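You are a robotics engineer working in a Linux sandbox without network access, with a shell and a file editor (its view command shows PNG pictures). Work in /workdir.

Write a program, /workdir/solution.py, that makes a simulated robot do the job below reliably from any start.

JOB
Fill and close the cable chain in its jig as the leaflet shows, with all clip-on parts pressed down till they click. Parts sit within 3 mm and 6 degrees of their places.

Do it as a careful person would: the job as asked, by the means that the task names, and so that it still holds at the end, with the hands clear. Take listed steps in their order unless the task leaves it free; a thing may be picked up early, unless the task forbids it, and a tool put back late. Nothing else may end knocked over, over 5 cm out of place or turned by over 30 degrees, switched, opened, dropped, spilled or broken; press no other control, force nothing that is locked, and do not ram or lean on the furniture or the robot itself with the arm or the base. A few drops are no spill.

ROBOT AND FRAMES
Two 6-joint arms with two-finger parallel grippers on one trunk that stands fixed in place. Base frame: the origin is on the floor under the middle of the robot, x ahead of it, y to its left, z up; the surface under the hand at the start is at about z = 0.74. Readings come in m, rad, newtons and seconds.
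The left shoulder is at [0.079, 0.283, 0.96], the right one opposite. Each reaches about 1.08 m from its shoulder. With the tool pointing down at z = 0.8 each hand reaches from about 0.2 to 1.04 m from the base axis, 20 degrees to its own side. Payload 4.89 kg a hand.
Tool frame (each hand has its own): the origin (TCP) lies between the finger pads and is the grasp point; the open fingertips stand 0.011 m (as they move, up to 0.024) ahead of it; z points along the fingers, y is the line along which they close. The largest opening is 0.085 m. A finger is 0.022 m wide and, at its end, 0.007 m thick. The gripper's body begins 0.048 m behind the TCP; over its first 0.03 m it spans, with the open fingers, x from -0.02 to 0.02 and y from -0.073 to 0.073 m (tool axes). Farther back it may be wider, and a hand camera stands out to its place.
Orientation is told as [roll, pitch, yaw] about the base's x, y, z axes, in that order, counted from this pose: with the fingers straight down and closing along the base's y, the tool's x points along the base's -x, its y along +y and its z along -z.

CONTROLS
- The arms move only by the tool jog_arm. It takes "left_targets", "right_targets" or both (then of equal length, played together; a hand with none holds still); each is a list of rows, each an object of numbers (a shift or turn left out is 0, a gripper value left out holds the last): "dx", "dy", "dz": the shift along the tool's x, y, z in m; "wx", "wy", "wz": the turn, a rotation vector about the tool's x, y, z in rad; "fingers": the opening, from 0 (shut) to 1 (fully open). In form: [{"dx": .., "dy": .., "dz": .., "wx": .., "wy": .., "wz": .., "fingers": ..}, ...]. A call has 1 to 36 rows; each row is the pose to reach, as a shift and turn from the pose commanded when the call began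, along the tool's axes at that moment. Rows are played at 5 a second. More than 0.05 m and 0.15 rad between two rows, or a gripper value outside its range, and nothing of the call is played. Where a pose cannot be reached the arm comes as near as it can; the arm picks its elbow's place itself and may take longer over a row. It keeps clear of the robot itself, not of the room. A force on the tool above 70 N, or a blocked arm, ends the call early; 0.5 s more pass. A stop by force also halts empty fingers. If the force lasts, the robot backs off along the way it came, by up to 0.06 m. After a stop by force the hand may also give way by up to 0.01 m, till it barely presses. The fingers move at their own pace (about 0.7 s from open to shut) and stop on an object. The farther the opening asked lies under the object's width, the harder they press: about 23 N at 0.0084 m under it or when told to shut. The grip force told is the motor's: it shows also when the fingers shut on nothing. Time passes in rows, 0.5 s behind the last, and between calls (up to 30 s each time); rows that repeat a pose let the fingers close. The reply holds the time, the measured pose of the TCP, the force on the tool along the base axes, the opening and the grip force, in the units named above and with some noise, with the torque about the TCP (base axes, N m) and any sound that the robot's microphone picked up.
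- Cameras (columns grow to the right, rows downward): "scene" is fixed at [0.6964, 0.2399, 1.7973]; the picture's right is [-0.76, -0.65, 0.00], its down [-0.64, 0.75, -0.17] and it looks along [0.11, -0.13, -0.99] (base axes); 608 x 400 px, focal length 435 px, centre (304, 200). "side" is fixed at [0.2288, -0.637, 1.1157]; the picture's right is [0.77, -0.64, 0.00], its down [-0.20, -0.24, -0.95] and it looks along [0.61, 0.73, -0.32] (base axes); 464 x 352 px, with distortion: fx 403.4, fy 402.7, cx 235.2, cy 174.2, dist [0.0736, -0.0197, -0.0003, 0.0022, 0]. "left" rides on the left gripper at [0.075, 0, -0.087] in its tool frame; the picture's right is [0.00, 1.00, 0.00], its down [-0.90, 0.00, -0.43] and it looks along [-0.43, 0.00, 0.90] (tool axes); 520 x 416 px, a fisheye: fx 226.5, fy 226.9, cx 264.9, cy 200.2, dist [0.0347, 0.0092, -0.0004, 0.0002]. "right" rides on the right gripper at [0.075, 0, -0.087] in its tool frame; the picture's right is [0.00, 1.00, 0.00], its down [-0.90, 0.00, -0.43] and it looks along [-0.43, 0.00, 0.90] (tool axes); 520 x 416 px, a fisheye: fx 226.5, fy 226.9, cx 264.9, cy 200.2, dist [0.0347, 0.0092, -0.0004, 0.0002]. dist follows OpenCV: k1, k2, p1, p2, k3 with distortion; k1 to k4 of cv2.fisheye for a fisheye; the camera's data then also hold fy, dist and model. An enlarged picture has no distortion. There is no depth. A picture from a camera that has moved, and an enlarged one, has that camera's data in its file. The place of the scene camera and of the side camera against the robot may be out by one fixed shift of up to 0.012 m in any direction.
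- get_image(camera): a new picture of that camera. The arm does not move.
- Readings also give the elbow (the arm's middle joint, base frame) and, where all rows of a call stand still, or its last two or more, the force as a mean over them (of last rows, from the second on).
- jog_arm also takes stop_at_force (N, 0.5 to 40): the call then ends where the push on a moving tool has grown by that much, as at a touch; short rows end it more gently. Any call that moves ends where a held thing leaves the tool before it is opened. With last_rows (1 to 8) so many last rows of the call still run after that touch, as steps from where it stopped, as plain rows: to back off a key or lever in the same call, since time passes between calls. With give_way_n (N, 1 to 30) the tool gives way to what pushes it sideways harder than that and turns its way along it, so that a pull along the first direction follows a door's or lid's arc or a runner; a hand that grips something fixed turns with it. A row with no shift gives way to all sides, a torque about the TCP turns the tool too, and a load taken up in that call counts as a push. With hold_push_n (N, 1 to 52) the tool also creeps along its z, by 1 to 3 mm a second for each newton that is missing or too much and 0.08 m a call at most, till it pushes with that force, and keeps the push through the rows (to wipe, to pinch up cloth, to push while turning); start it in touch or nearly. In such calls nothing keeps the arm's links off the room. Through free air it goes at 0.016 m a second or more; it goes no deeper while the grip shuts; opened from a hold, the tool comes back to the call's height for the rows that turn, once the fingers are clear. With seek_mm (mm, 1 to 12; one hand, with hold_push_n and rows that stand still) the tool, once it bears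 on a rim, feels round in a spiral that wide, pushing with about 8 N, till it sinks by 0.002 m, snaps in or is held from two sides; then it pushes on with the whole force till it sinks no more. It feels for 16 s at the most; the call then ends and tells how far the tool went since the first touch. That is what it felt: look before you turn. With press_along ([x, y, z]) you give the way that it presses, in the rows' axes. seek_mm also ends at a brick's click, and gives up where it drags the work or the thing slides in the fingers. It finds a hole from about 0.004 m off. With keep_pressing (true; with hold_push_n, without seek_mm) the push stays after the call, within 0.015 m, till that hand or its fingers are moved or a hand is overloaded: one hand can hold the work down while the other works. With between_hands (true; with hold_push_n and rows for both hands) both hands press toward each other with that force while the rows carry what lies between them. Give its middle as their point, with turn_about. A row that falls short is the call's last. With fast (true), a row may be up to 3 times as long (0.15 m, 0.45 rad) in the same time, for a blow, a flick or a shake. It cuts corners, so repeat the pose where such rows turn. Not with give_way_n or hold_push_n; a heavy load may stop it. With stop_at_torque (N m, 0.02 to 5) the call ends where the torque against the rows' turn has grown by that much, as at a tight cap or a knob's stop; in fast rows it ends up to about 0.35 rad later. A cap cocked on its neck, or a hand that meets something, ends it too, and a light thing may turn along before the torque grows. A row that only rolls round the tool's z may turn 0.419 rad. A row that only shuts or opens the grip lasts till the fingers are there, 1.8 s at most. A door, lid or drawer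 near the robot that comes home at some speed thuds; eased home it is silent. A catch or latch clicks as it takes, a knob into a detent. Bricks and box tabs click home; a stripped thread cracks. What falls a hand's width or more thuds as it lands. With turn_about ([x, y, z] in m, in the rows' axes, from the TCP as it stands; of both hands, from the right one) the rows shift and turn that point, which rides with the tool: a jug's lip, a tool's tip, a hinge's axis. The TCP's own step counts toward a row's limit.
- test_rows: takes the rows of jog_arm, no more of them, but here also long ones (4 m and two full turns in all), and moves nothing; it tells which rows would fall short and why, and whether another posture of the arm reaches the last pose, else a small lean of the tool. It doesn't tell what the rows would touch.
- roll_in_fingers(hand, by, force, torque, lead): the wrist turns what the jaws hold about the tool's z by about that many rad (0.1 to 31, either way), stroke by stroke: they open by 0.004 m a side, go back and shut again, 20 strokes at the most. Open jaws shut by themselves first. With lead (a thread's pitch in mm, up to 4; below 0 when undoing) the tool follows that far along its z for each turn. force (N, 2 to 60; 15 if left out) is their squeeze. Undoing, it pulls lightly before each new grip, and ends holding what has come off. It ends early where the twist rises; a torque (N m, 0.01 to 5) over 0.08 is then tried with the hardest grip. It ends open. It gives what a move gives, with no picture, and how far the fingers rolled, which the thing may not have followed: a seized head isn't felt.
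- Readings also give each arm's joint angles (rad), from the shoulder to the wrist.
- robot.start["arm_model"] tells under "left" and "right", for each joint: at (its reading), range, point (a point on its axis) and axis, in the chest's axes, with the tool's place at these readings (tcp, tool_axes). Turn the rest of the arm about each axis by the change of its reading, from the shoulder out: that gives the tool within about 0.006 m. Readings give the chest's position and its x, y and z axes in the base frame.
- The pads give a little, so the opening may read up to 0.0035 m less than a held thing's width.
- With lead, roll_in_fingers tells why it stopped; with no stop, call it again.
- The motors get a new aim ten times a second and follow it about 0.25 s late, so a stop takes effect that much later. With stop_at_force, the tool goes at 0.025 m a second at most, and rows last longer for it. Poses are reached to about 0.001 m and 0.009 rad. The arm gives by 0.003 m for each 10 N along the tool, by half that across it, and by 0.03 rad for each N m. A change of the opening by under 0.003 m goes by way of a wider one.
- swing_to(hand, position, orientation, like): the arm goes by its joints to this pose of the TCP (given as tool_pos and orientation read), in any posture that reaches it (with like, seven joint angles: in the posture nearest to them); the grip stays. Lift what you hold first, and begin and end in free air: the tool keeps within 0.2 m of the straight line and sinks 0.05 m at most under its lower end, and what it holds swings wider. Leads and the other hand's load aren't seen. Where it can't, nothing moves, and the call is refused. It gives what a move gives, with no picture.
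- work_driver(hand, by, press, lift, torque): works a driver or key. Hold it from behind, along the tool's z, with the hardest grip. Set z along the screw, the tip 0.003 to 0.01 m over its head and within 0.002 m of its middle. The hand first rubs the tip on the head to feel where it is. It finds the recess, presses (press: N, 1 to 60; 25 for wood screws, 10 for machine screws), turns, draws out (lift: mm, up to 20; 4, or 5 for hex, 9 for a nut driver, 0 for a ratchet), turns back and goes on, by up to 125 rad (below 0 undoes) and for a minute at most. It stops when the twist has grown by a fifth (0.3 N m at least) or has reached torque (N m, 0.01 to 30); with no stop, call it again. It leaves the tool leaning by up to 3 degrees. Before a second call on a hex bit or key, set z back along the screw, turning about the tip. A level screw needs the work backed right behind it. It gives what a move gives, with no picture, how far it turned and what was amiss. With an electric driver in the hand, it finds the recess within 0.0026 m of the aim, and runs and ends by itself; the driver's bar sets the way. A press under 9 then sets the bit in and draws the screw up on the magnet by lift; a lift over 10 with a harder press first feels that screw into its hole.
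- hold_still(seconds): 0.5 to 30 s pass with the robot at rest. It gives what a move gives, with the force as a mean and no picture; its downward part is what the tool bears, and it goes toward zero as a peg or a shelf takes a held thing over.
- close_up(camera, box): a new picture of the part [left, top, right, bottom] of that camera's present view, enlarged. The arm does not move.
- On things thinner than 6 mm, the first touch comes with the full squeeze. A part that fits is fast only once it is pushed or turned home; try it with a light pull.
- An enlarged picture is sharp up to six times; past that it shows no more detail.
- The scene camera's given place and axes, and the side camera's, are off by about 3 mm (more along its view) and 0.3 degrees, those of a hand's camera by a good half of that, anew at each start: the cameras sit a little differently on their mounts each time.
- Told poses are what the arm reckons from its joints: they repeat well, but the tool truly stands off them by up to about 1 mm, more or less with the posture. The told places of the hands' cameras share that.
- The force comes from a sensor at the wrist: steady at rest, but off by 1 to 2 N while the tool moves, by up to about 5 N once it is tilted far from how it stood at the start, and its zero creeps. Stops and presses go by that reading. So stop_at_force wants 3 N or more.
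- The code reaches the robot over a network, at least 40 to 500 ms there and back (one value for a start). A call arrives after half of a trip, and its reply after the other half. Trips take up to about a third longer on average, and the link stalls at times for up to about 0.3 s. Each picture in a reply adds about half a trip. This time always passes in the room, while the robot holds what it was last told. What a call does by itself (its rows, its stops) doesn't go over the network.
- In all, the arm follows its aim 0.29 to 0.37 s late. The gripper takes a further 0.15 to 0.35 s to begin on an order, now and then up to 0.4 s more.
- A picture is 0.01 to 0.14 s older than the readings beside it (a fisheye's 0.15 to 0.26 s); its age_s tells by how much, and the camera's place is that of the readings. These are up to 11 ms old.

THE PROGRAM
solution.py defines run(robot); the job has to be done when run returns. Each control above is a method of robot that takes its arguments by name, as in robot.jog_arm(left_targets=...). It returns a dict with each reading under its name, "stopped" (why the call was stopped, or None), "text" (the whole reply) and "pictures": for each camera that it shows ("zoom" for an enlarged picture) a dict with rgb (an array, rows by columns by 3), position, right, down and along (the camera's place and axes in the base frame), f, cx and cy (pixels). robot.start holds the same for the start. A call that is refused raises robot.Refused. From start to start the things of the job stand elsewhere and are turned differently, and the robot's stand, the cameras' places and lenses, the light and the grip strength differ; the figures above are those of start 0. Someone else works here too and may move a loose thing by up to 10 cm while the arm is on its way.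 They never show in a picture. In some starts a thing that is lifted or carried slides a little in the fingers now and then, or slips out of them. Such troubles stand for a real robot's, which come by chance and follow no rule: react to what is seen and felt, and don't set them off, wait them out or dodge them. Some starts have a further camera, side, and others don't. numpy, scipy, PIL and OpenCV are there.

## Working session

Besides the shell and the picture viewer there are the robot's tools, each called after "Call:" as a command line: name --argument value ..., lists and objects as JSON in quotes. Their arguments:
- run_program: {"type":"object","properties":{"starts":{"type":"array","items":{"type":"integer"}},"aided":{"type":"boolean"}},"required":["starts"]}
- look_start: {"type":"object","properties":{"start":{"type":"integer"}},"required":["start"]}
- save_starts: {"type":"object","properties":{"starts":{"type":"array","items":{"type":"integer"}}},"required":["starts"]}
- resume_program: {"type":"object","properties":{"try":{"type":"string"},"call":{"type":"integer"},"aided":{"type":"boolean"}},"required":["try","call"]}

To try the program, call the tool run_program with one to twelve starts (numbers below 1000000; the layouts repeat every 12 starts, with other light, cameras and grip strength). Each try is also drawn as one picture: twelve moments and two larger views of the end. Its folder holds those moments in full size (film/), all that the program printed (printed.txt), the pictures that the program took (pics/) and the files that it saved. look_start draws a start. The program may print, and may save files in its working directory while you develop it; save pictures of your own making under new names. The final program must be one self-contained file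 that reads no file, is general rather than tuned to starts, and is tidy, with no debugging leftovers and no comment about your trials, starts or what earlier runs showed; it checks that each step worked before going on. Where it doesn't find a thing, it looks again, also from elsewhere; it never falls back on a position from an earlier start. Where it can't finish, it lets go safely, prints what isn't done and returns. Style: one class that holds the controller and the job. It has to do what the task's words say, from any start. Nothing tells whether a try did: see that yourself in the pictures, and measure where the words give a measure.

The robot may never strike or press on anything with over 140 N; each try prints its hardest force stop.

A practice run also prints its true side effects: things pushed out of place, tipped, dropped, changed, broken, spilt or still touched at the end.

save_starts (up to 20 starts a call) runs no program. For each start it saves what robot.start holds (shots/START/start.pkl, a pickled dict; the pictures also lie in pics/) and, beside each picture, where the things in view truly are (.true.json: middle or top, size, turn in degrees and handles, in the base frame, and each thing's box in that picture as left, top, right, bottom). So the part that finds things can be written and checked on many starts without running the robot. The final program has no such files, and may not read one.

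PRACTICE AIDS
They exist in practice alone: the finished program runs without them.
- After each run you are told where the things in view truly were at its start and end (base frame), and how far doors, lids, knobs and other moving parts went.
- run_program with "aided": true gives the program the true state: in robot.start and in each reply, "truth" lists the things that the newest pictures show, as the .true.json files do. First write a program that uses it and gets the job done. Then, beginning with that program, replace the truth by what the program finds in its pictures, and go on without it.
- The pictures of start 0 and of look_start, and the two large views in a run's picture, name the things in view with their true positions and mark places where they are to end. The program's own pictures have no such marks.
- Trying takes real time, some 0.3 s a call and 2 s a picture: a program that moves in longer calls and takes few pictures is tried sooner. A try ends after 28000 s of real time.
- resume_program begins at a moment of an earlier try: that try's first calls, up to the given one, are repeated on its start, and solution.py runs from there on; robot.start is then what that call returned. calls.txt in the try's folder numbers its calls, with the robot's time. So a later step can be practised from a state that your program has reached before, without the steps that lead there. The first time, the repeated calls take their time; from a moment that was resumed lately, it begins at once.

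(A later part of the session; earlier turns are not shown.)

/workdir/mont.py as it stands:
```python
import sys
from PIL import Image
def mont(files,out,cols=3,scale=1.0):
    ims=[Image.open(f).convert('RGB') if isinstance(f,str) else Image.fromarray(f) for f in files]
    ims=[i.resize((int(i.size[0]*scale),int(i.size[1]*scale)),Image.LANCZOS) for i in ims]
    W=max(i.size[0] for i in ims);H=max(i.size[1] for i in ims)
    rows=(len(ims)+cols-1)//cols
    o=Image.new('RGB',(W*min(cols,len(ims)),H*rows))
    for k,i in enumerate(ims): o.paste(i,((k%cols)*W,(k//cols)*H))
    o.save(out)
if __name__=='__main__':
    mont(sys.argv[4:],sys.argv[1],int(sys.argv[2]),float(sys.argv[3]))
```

View /workdir/pics/a.png

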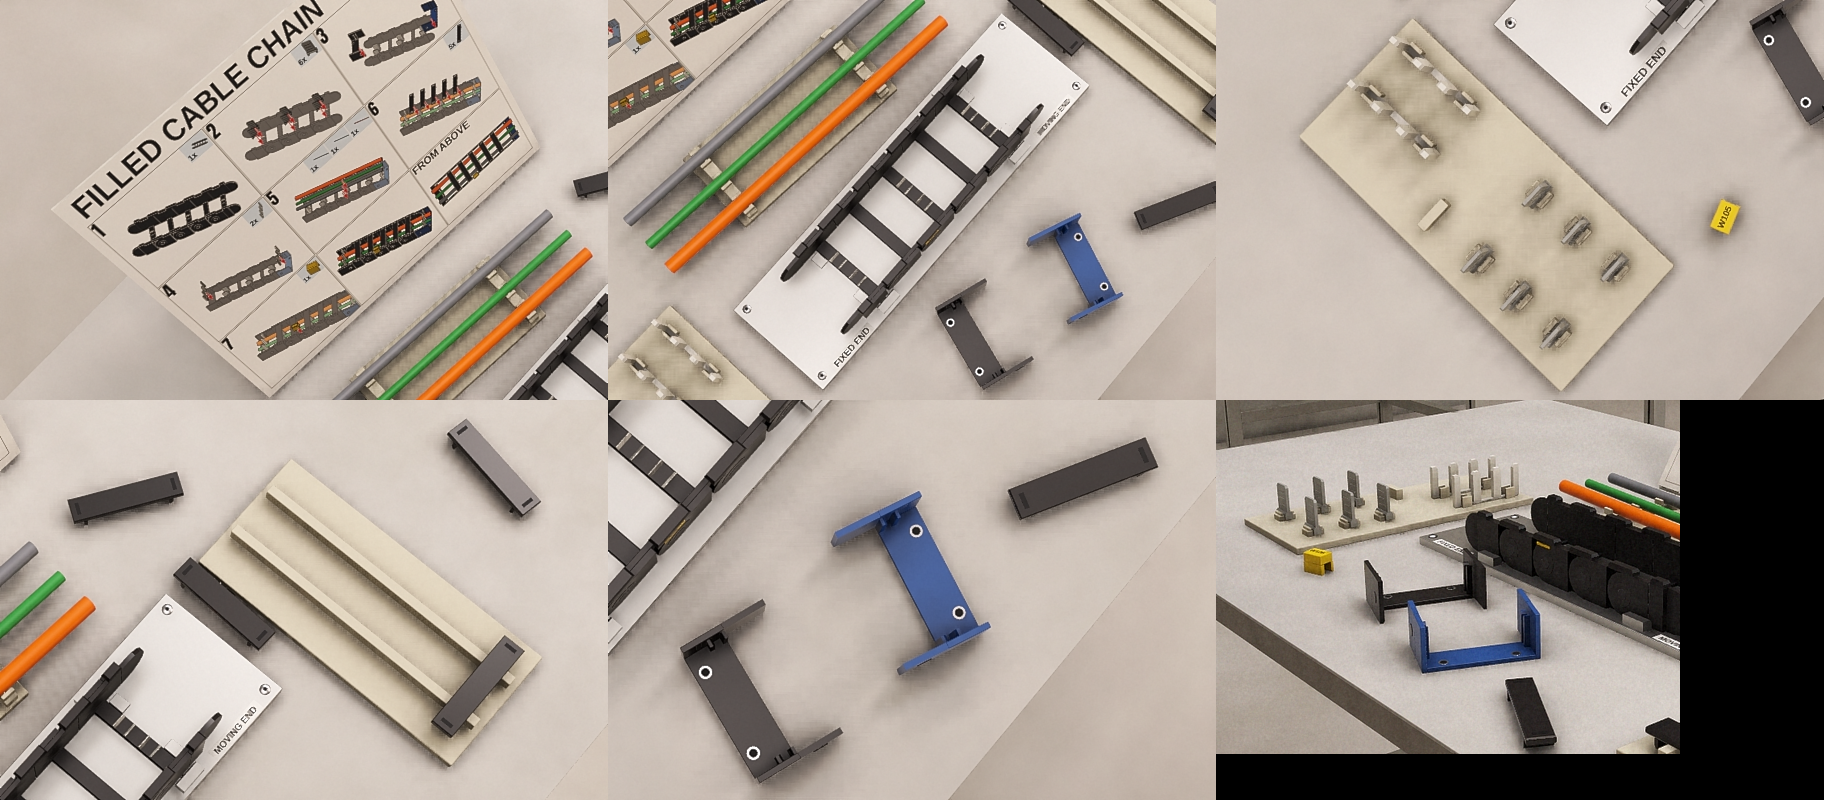

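```bash
cd /workdir; cat > lib.py <<'EOF'
import numpy as np, cv2, json, pickle
from scipy.spatial.transform import Rotation as Rot
DOWN=np.diag([-1.,1,-1])
def rpy2R(o): return Rot.from_euler('xyz',o).as_matrix()@DOWN
def R2rpy(R): return Rot.from_matrix(R@DOWN).as_euler('xyz')
def Rz(a): return Rot.from_euler('z',a).as_matrix()
def project(c,P):
    P=np.asarray(P,float)-np.asarray(c['position'])
    x,y,z=P@np.asarray(c['right']),P@np.asarray(c['down']),P@np.asarray(c['along'])
    f=c['f'];fy=c.get('fy',f)
    m=c.get('model')
    if m=='fisheye':
        r=np.hypot(x,y)+1e-12;t=np.arctan2(r,z);k=c['dist']
        td=t*(1+k[0]*t**2+k[1]*t**4+k[2]*t**6+k[3]*t**8)
        a,b=td*x/r,td*y/r
    else:
        a,b=x/z,y/z
        if m=='radial':
            k1,k2,p1,p2,k3=c['dist'];r2=a*a+b*b;s=1+k1*r2+k2*r2**2+k3*r2**3
            a,b=a*s+2*p1*a*b+p2*(r2+2*a*a),b*s+p1*(r2+2*b*b)+2*p2*a*b
    return np.stack([f*a+c['cx'],fy*b+c['cy']],-1)
def ray(c,uv):
    uv=np.asarray(uv,float);f=c['f'];fy=c.get('fy',f)
    a,b=(uv[...,0]-c['cx'])/f,(uv[...,1]-c['cy'])/fy
    z=np.ones_like(a)
    if c.get('model')=='fisheye':
        td=np.hypot(a,b)+1e-12;t=td.copy();k=c['dist']
        for _ in range(10): t=td/(1+k[0]*t**2+k[1]*t**4+k[2]*t**6+k[3]*t**8)
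        a,b,z=np.sin(t)*a/td,np.sin(t)*b/td,np.cos(t)
    return a[...,None]*np.asarray(c['right'])+b[...,None]*np.asarray(c['down'])+z[...,None]*np.asarray(c['along'])
def onz(c,uv,z):
    d=ray(c,uv);p=np.asarray(c['position'])
    return p+d*((z-p[2])/d[...,2])[...,None]
def load(path):
    from PIL import Image
    c=json.load(open(path[:-4]+'.json'));c['rgb']=np.array(Image.open(path).convert('RGB'))
    for k in('position','right','down','along'):c[k]=np.array(c[k])
    return c
class Dev:
    def __init__(s,robot):
        s.r=robot;s.last=dict(robot.start);s.cams=dict(robot.start['pictures']);s.n=0
    def pose(s,h): return np.array(s.last[h+'_tool_pos']),rpy2R(s.last[h+'_orientation'])
    def upd(s,r):
        s.last.update(r);s.cams.update(r.get('pictures') or {});return r
    def jog(s,h,rows,**kw): return s.upd(s.r.jog_arm(**{h+'_targets':rows},**kw))
    def move(s,h,p,R=None,w=None,step=0.045,hold=0,**kw):
        while True:
            p0,R0=s.pose(h)
            if R is None:R=R0
            d=R0.T@(np.array(p)-p0);rv=Rot.from_matrix(R0.T@R).as_rotvec()
            n=int(max(1,np.ceil(np.linalg.norm(d)/step),np.ceil(np.linalg.norm(rv)/0.14)))
            rows=[]
            for i in range(1,min(n,36-hold)+1):
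                row=dict(zip(('dx','dy','dz','wx','wy','wz'),map(float,np.r_[d,rv]*i/n)))
                if w is not None:row['fingers']=float(w/0.085)
                rows.append(row)
            r=s.jog(h,rows+[rows[-1]]*hold,**kw)
            if n<=36-hold or r['stopped']:return r
    def grip(s,h,w): return s.jog(h,[{'fingers':float(w/0.085)}])
    def cam(s,h):
        c=dict(s.r.start['pictures'][h]) if h in s.r.start['pictures'] else dict(s.cams[h])
        p,R=s.pose(h)
        c.update(position=p+R@[0.075,0,-0.087],right=R@[0,1,0],down=R@[-0.9026,0,-0.4305],along=R@[-0.4305,0,0.9026])
        return c
    def zoom(s,h,P,half,name=None):
        c=s.cam(h) if h in('left','right') else s.cams[h]
        u,v=project(c,P);H,W=c['rgb'].shape[:2]
        r=s.r.close_up(camera=h,box=[int(round(x)) for x in(max(0,u-half),max(0,v-half*H/W),min(W,u+half),min(H,v+half*H/W))])
        z=r['pictures']['zoom']
        if name: s.save(z,name)
        return z
    def save(s,z,name):
        from PIL import Image
        Image.fromarray(z['rgb']).save(name+'.png')
        d={k:(v.tolist() if hasattr(v,'tolist') else v) for k,v in z.items() if k!='rgb'}
        for h in('left','right'): d[h+'_pose']=[list(s.last[h+'_tool_pos']),list(s.last[h+'_orientation']),s.last[h+'_width']]
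        json.dump(d,open(name+'.json','w'))
    def say(s,h,tag=''):
        l=s.last
        extra=[x for x in l['text'].split('\n') if not x.startswith(('left_','right_','chest','t:'))]
        print(tag,'t',l['t'],l[h+'_tool_pos'],l[h+'_orientation'],'F',l[h+'_ft_force'],'M',l[h+'_moment'],'w',l[h+'_width'],l[h+'_finger_force'],l['stopped'],extra)
    def camto(s,h,target,dist,yaw,pitch):
        """pitch: camera axis from vertical"""
        R=Rz(yaw)@Rot.from_euler('y',-(pitch-0.445)).as_matrix()@DOWN
        al=R@[-0.4305,0,0.9026]
        p=np.array(target)-al*dist-R@[0.075,0,-0.087]
        return s.move(h,p,R,hold=2)
EOF
cat > solution.py <<'EOF'
import sys; sys.path.insert(0,'/workdir')
from lib import *
import time
def run(robot):
    d=Dev(robot)
    t=time.time()
    r=d.camto('left',[1.22,0.12,0.86],0.30,0,0.75)
    print(r['text'],list(r['pictures']),time.time()-t)
    d.save(robot.get_image(camera='left')['pictures']['left'],'leaf')
    print(time.time()-t)
    r=robot.close_up(camera='left',box=[60,40,460,340]);d.save(r['pictures']['zoom'],'leafz');print(r['text'],{k:v for k,v in r['pictures']['zoom'].items() if k!='rgb'})
    print(time.time()-t)
    r=robot.close_up(camera='left',box=[100,100,200,180]);d.save(r['pictures']['zoom'],'leafz2');print(r['text'],{k:v for k,v in r['pictures']['zoom'].items() if k!='rgb'})
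    print(time.time()-t)
EOF
```

```text
(no output)
```

Call:
run_program --starts '[0]' --aided true

```text
start 0: the program ran to its end; ended at 4 s after 4 calls; force stops 0; side effects: none; picture: runs/003_start0/film.png
truly, at the start (base frame, m): strain relief comb middle [0.933, 0.405, 0.766], turned -91.0 degrees; strain relief comb middle [0.932, 0.361, 0.766], turned -91.0 degrees; orange cable length middle [0.984, 0.13, 0.763], turned -96.0 degrees; green cable length middle [1.016, 0.126, 0.761], turned -96.0 degrees; grey cable length middle [1.048, 0.123, 0.762], turned -96.0 degrees; separator middle [0.736, 0.442, 0.768], turned -91.0 degrees; separator middle [0.734, 0.378, 0.768], turned -91.0 degrees; separator middle [0.776, 0.441, 0.768], turned -91.0 degrees; separator middle [0.774, 0.377, 0.768], turned -91.0 degrees; separator middle [0.816, 0.44, 0.768], turned -91.0 degrees; separator middle [0.814, 0.376, 0.768], turned -91.0 degrees; black end bracket middle [0.726, 0.162, 0.758], turned -108.0 degrees; blue end bracket middle [0.701, 0.054, 0.758], turned -113.0 degrees; crossbar middle [0.696, -0.2, 0.758], turned 0.0 degrees; crossbar middle [1.006, -0.145, 0.746], turned 146.0 degrees; crossbar middle [0.889, -0.128, 0.746], turned 88.0 degrees
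truly, at the end (base frame, m): strain relief comb middle [0.933, 0.405, 0.766], turned -91.0 degrees; strain relief comb middle [0.932, 0.361, 0.766], turned -91.0 degrees; orange cable length middle [0.984, 0.13, 0.763], turned -96.0 degrees; green cable length middle [1.016, 0.126, 0.761], turned -96.0 degrees; grey cable length middle [1.048, 0.123, 0.762], turned -96.0 degrees; separator middle [0.736, 0.442, 0.768], turned -91.0 degrees; separator middle [0.734, 0.378, 0.768], turned -91.0 degrees; separator middle [0.776, 0.441, 0.768], turned -91.0 degrees; separator middle [0.774, 0.377, 0.768], turned -91.0 degrees; separator middle [0.816, 0.44, 0.768], turned -91.0 degrees; separator middle [0.814, 0.376, 0.768], turned -91.0 degrees; black end bracket middle [0.726, 0.162, 0.758], turned -108.0 degrees; blue end bracket middle [0.701, 0.054, 0.758], turned -113.0 degrees; crossbar middle [0.696, -0.2, 0.758], turned 0.0 degrees; crossbar middle [1.006, -0.145, 0.746], turned 146.0 degrees; crossbar middle [0.889, -0.128, 0.746], turned 88.0 degrees
t: 3.0
left_tool_pos: [0.9586, 0.1884, 1.0226]
left_orientation: [0.002, -0.223, 0.004]
left_ft_force: [-0.4, 0.0, 0.0]
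left_moment: [-0.04, -0.06, -0.02]
left_width: 0.0851
left_finger_force: 0.1
left_joint angles: [0.115, 1.204, 0.0, 0.044, 1.47, 1.599, 0.115]
left_elbow: [0.4528, 0.368, 1.112]
left hand out of reach, approached as far as the arm can: row 10 (row 10: joint 3 at its end (1 is at the shoulder); short by 0.035 m and 0.017 rad)
right_tool_pos: [0.597, -0.1877, 1.0585]
right_orientation: [0.0, 0.0, 0.0]
right_ft_force: [0.3, -0.3, -0.3]
right_moment: [0.05, 0.05, 0.0]
right_width: 0.0851
right_finger_force: 0.0
right_joint angles: [0.178, 0.202, 0.0, 1.564, 1.766, 1.571, 0.178]
right_elbow: [0.143, -0.398, 1.376]
left joints allow a turn about the tool's z of: [3.142, -2.793]
chest position: [0.0, -0.0001, 0.96]
chest axes: [[1.0, -0.0001, 0.0001], [0.0001, 1.0, 0.0001], [-0.0001, -0.0001, 1.0]] [] 1.6600186824798584
3.169060230255127
0.79 times; it has an f, cx and cy of its own {'position': array([0.8662, 0.1883, 1.0903]), 'right': array([-0.0023,  1.    ,  0.0028]), 'down': array([7.852e-01, 1.000e-04, 6.193e-01]), 'along': array([ 0.6193,  0.0036, -0.7852]), 'f': 180.0, 'cx': 271.2, 'cy': 278.7, 'age_s': 0.245}
4.45719575881958
3.60 times; it has an f, cx and cy of its own {'position': array([0.8662, 0.1883, 1.0903]), 'right': array([-0.0023,  1.    ,  0.0028]), 'down': array([7.852e-01, 1.000e-04, 6.193e-01]), 'along': array([ 0.6193,  0.0036, -0.7852]), 'f': 815.9, 'cx': 760.0, 'cy': 527.7, 'age_s': 0.238}
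5.537381172180176
```

```bash
cd /workdir; python3 mont.py pics/a.png 3 1 runs/003_start0/leaf*.png
```

```text
(no output)
```

View /workdir/pics/a.png

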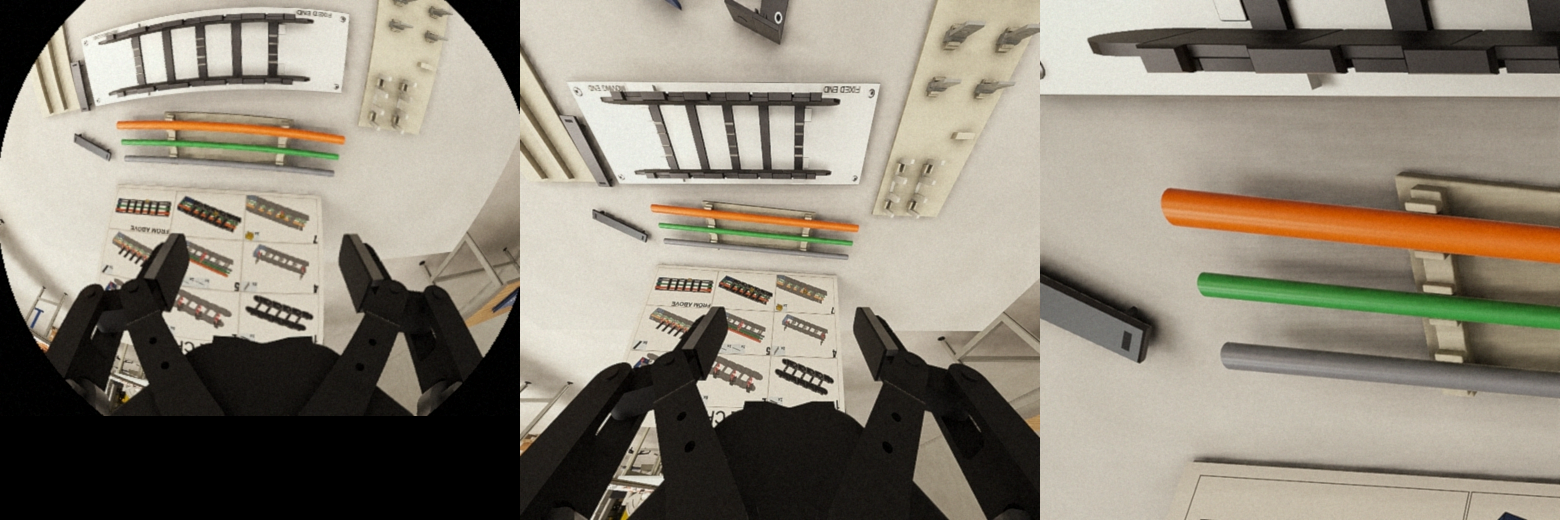

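```bash
cd /workdir; cat > t.py <<'EOF'
from lib import *
a=load('runs/003_start0/leafz.png'); b=load('runs/002_start0/pics/001_zoom.png')
def tri(obs):
    A=np.zeros((3,3));B=np.zeros(3)
    for c,uv in obs:
        d=ray(c,np.array(uv,float));d/=np.linalg.norm(d);M=np.eye(3)-np.outer(d,d);A+=M;B+=M@c['position']
    return np.linalg.solve(A,B)
print(tri([(a,(802-520,375)),(b,(185,218))]))
print(tri([(a,(802-520,292)),(b,(305,325))]))
print(tri([(a,(683-520,286)),(b,(475,160))]))
EOF
python3 t.py
cat >> lib.py <<'EOF'
def tri(obs):
    A=np.zeros((3,3));B=np.zeros(3)
    for c,uv in obs:
        d=ray(c,np.array(uv,float));d/=np.linalg.norm(d);M=np.eye(3)-np.outer(d,d);A+=M;B+=M@c['position']
    return np.linalg.solve(A,B)
EOF
```

```text
[1.2397143  0.21449517 0.92680236]
[1.13917267 0.21527008 0.79180973]
[ 1.12661542 -0.04684032  0.78882844]
```

```bash
cd /workdir; cat > solution.py <<'EOF'
import sys; sys.path.insert(0,'/workdir')
from lib import *
import time
def run(robot):
    d=Dev(robot)
    p1=np.array([1.2397,0.2145,0.9268]);p7=np.array([1.139,0.215,0.792]);p9=np.array([1.1266,-0.0468,0.789])
    r=d.camto('left',[1.25,0.09,1.0],0.27,0,1.3)
    d.say('left')
    for i in range(3):
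        for j in range(3):
            P=p1+(p7-p1)*i/2+(p9-p7)*j/2
            dist=np.linalg.norm(P-d.cam('left')['position'])
            d.zoom('left',P,0.075/dist*226,f'panel{i*3+j+1}')
    d.move('left',[0.8,0.2,0.98],DOWN)
    # chain views
    for k,(P,yaw,pitch) in enumerate([([0.88,0.21,0.76],0,0.9),([0.88,0.21,0.76],-1.3,0.9),([0.88,0.10,0.76],0,0.9),([0.88,-0.01,0.76],0,0.9),([0.795,0.41,0.76],0,1.0),([0.795,0.41,0.76],1.3,1.0),([0.93,0.385,0.76],1.0,1.0),([0.726,0.162,0.76],-1.0,0.9),([0.70,0.054,0.76],-1.0,0.9),([0.69,0.295,0.75],-0.5,1.0)]):
        P=np.array(P)
        d.move('left',d.pose('left')[0]*[1,1,0]+[0,0,0.92])
        d.camto('left',P+Rz(yaw)@[0.03,0,0.04],0.19,yaw,pitch);d.say('left',k)
        d.zoom('left',P,80,f'v{k}')
EOF
```

```text
(no output)
```

Call:
run_program --starts '[0]' --aided true

```text
start 0: the program ran to its end; ended at 49 s after 41 calls; force stops 0; side effects: none; picture: runs/004_start0/film.png
truly, at the start (base frame, m): strain relief comb middle [0.933, 0.405, 0.766], turned -91.0 degrees; strain relief comb middle [0.932, 0.361, 0.766], turned -91.0 degrees; orange cable length middle [0.984, 0.13, 0.763], turned -96.0 degrees; green cable length middle [1.016, 0.126, 0.761], turned -96.0 degrees; grey cable length middle [1.048, 0.123, 0.762], turned -96.0 degrees; separator middle [0.736, 0.442, 0.768], turned -91.0 degrees; separator middle [0.734, 0.378, 0.768], turned -91.0 degrees; separator middle [0.776, 0.441, 0.768], turned -91.0 degrees; separator middle [0.774, 0.377, 0.768], turned -91.0 degrees; separator middle [0.816, 0.44, 0.768], turned -91.0 degrees; separator middle [0.814, 0.376, 0.768], turned -91.0 degrees; black end bracket middle [0.726, 0.162, 0.758], turned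 -108.0 degrees; blue end bracket middle [0.701, 0.054, 0.758], turned -113.0 degrees; crossbar middle [0.696, -0.2, 0.758], turned 0.0 degrees; crossbar middle [1.006, -0.145, 0.746], turned 146.0 degrees; crossbar middle [0.889, -0.128, 0.746], turned 88.0 degrees
truly, at the end (base frame, m): strain relief comb middle [0.933, 0.405, 0.766], turned -91.0 degrees; strain relief comb middle [0.932, 0.361, 0.766], turned -91.0 degrees; orange cable length middle [0.984, 0.13, 0.763], turned -96.0 degrees; green cable length middle [1.016, 0.126, 0.761], turned -96.0 degrees; grey cable length middle [1.048, 0.123, 0.762], turned -96.0 degrees; separator middle [0.736, 0.442, 0.768], turned -91.0 degrees; separator middle [0.734, 0.378, 0.768], turned -91.0 degrees; separator middle [0.776, 0.441, 0.768], turned -91.0 degrees; separator middle [0.774, 0.377, 0.768], turned -91.0 degrees; separator middle [0.816, 0.44, 0.768], turned -91.0 degrees; separator middle [0.814, 0.376, 0.768], turned -91.0 degrees; black end bracket middle [0.726, 0.162, 0.758], turned -108.0 degrees; blue end bracket middle [0.701, 0.054, 0.758], turned -113.0 degrees; crossbar middle [0.696, -0.2, 0.758], turned 0.0 degrees; crossbar middle [1.006, -0.145, 0.746], turned 146.0 degrees; crossbar middle [0.889, -0.128, 0.746], turned 88.0 degrees
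 t 3.6 [1.0463, 0.1193, 1.0671] [-0.002, -0.766, -0.003] F [-0.4, -0.6, -0.1] M [-0.01, -0.04, 0.03] w 0.0851 0.1 None ['left hand out of reach, approached as far as the arm can: row 13 (row 13: joint 3 at its end (1 is at the shoulder); short by 0.023 m and 0.035 rad)', "left joints allow a turn about the tool's z of: [3.142, -2.793]"]
0 t 11.7 [0.8663, 0.2103, 0.873] [-0.002, -0.452, 0.003] F [-0.2, -0.3, 0.2] M [0.0, 0.0, 0.0] w 0.0851 0.0 None ["left joints allow a turn about the tool's z of: [3.142, -2.967]"]
1 t 16.3 [0.8762, 0.2229, 0.8728] [0.005, -0.45, -1.307] F [-0.5, 0.1, 0.3] M [-0.02, -0.07, 0.05] w 0.0851 0.0 None ["left joints allow a turn about the tool's z of: [1.745, -4.363]"]
2 t 20.8 [0.8666, 0.0997, 0.8738] [-0.004, -0.459, 0.001] F [-0.2, -0.1, 0.5] M [-0.05, 0.02, -0.02] w 0.0851 0.1 None ["left joints allow a turn about the tool's z of: [3.142, -2.793]"]
3 t 24.0 [0.8673, -0.0104, 0.8728] [0.002, -0.454, -0.002] F [-0.6, -0.4, 0.1] M [0.0, -0.06, 0.01] w 0.0851 0.0 None ["left joints allow a turn about the tool's z of: [3.316, -2.618]"]
4 t 28.6 [0.773, 0.41, 0.8688] [0.0, -0.553, 0.003] F [-0.5, -0.5, 0.2] M [0.01, -0.03, 0.01] w 0.0851 0.1 None ["left joints allow a turn about the tool's z of: [2.793, -3.142]"]
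5 t 33.2 [0.7899, 0.391, 0.8688] [0.0, -0.553, 1.297] F [-0.4, 0.7, 0.6] M [-0.15, -0.01, -0.04] w 0.0851 0.0 None ["left joints allow a turn about the tool's z of: [4.189, -1.745]"]
6 t 36.6 [0.9189, 0.3684, 0.8682] [0.001, -0.555, 1.004] F [0.4, 0.6, 0.2] M [-0.13, 0.08, -0.02] w 0.0851 0.1 None ["left joints allow a turn about the tool's z of: [4.014, -2.094]"]
7 t 42.1 [0.719, 0.173, 0.8729] [0.002, -0.457, -1.0] F [-0.4, 0.0, 0.5] M [0.01, -0.04, 0.01] w 0.0851 0.1 None ["left joints allow a turn about the tool's z of: [2.094, -3.84]"]
8 t 45.3 [0.6919, 0.0653, 0.8726] [-0.002, -0.452, -1.0] F [-0.5, 0.4, -0.2] M [-0.08, -0.06, 0.01] w 0.0851 0.0 None ["left joints allow a turn about the tool's z of: [2.269, -3.665]"]
9 t 49.1 [0.6727, 0.305, 0.8587] [0.0, -0.551, -0.503] F [-0.8, -0.3, 0.2] M [-0.01, -0.08, 0.02] w 0.0851 0.0 None ["left joints allow a turn about the tool's z of: [2.443, -3.491]"]
```

```bash
cd /workdir; cat > t.py <<'EOF'
from lib import *
from mont import mont
p1=np.array([1.2397,0.2145,0.9268]);p7=np.array([1.139,0.215,0.792]);p9=np.array([1.1266,-0.0468,0.789])
ex=(p9-p7);ex/=np.linalg.norm(ex);ey=p7-p1;ey-=ex*(ex@ey);ey/=np.linalg.norm(ey)
ims=[]
for i in range(3):
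  for j in range(3):
    c=load(f'runs/004_start0/panel{i*3+j+1}.png')
    P=p1+(p7-p1)*i/2+(p9-p7)*j/2
    u,v=np.meshgrid(np.linspace(-.07,.07,640),np.linspace(-.052,.04,420))
    uv=project(c,P+u[...,None]*ex+v[...,None]*ey).astype(np.float32)
    im=cv2.remap(c['rgb'],uv[...,0],uv[...,1],cv2.INTER_CUBIC)
    ims.append((255*(im/255.)**0.75).astype(np.uint8))
mont(ims,'pics/leaflet.png',3)
EOF
python3 t.py
```

```text
(no output)
```

View /workdir/pics/leaflet.png

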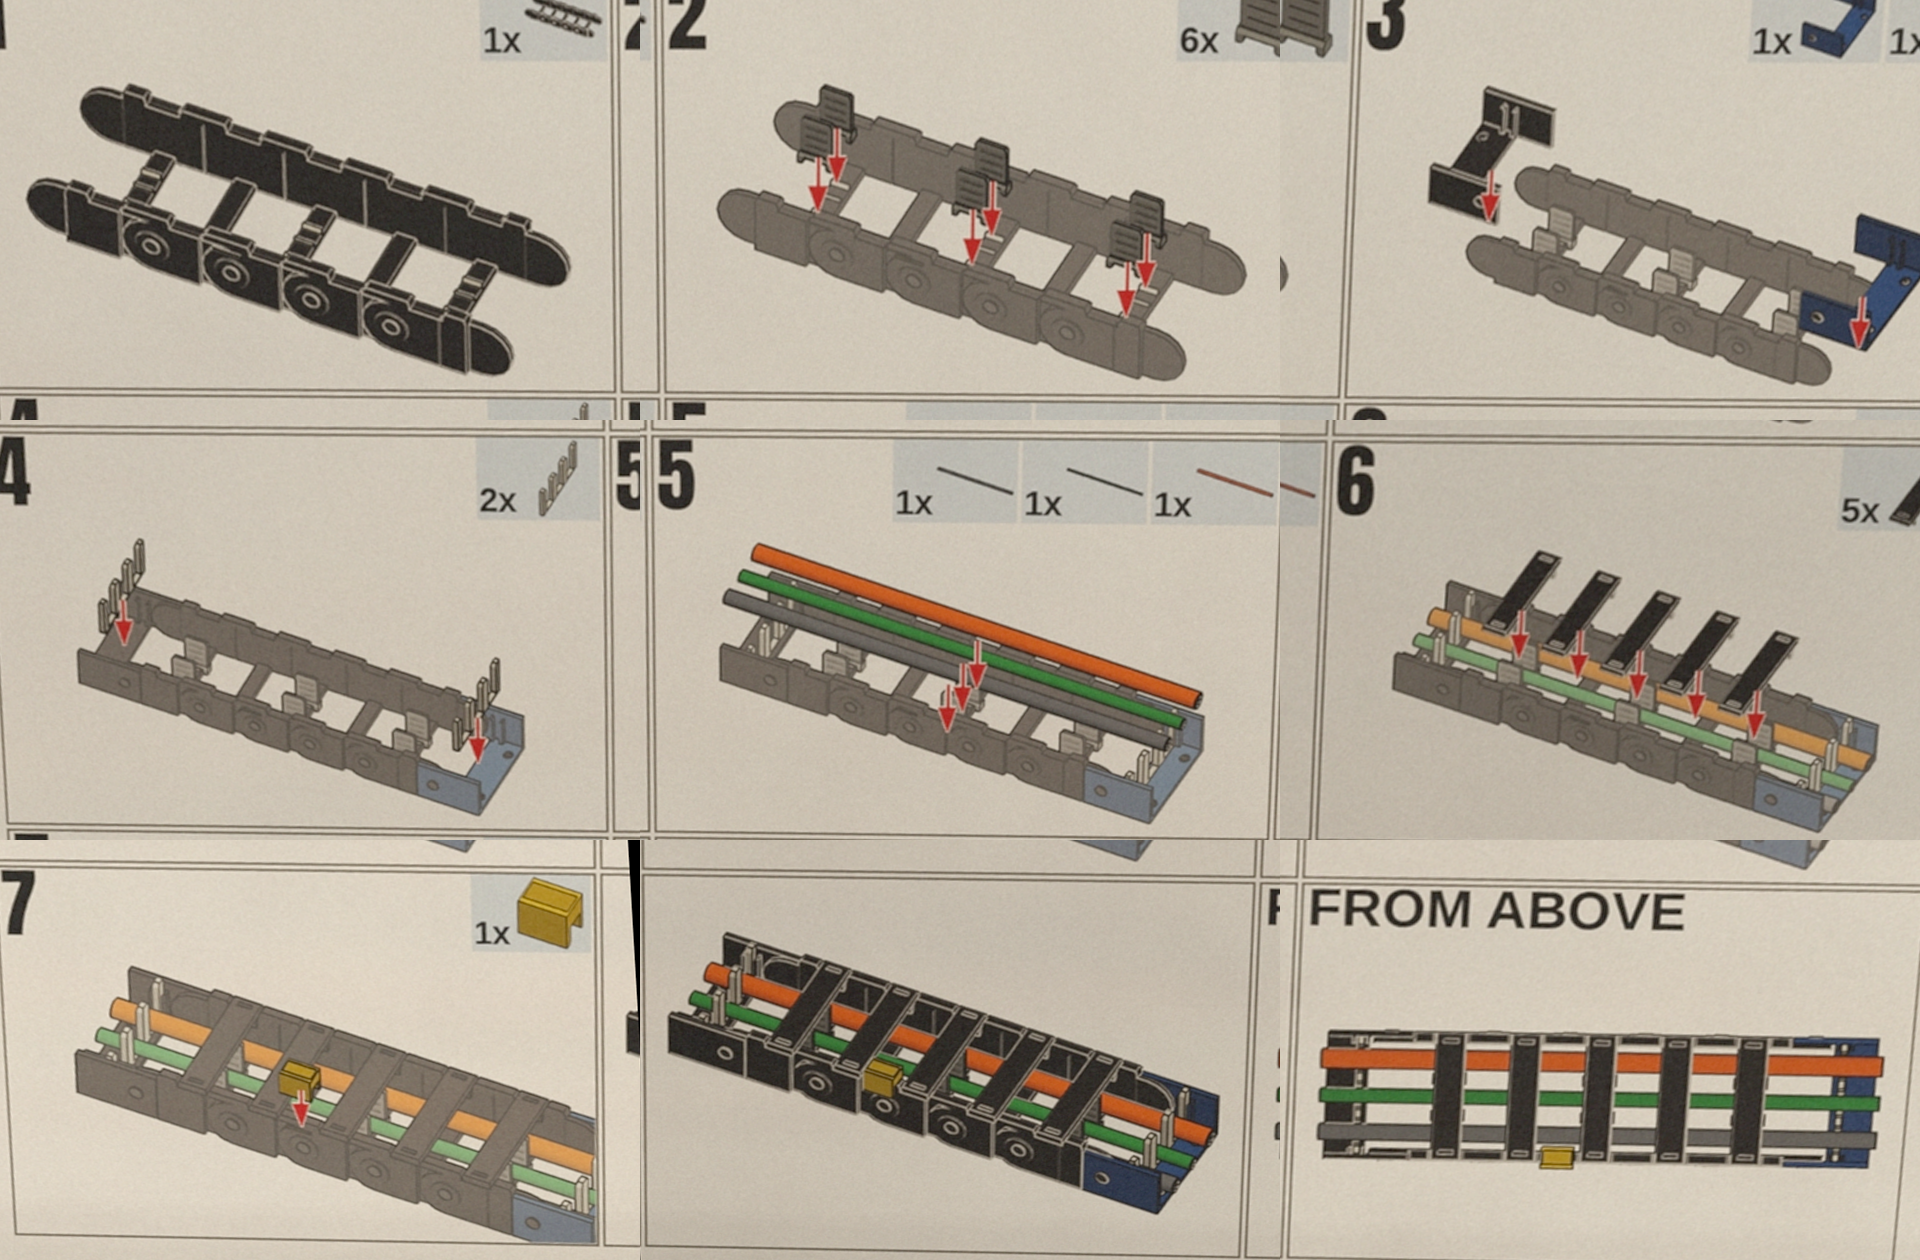

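```bash
cd /workdir; cat > view.py <<'EOF'
import sys
from lib import *
from mont import mont
from PIL import Image
# usage: view.py cols scale gamma rot files
cols,scale,g,rot=int(sys.argv[1]),float(sys.argv[2]),float(sys.argv[3]),int(sys.argv[4])
ims=[np.ascontiguousarray(np.rot90((255*(np.array(Image.open(f).convert('RGB'))/255.)**g).astype(np.uint8),rot)) for f in sys.argv[5:]]
mont(ims,'pics/a.png',cols,scale)
EOF
python3 view.py 3 1.2 0.6 2 runs/004_start0/v[013-9].png
```

```text
(no output)
```

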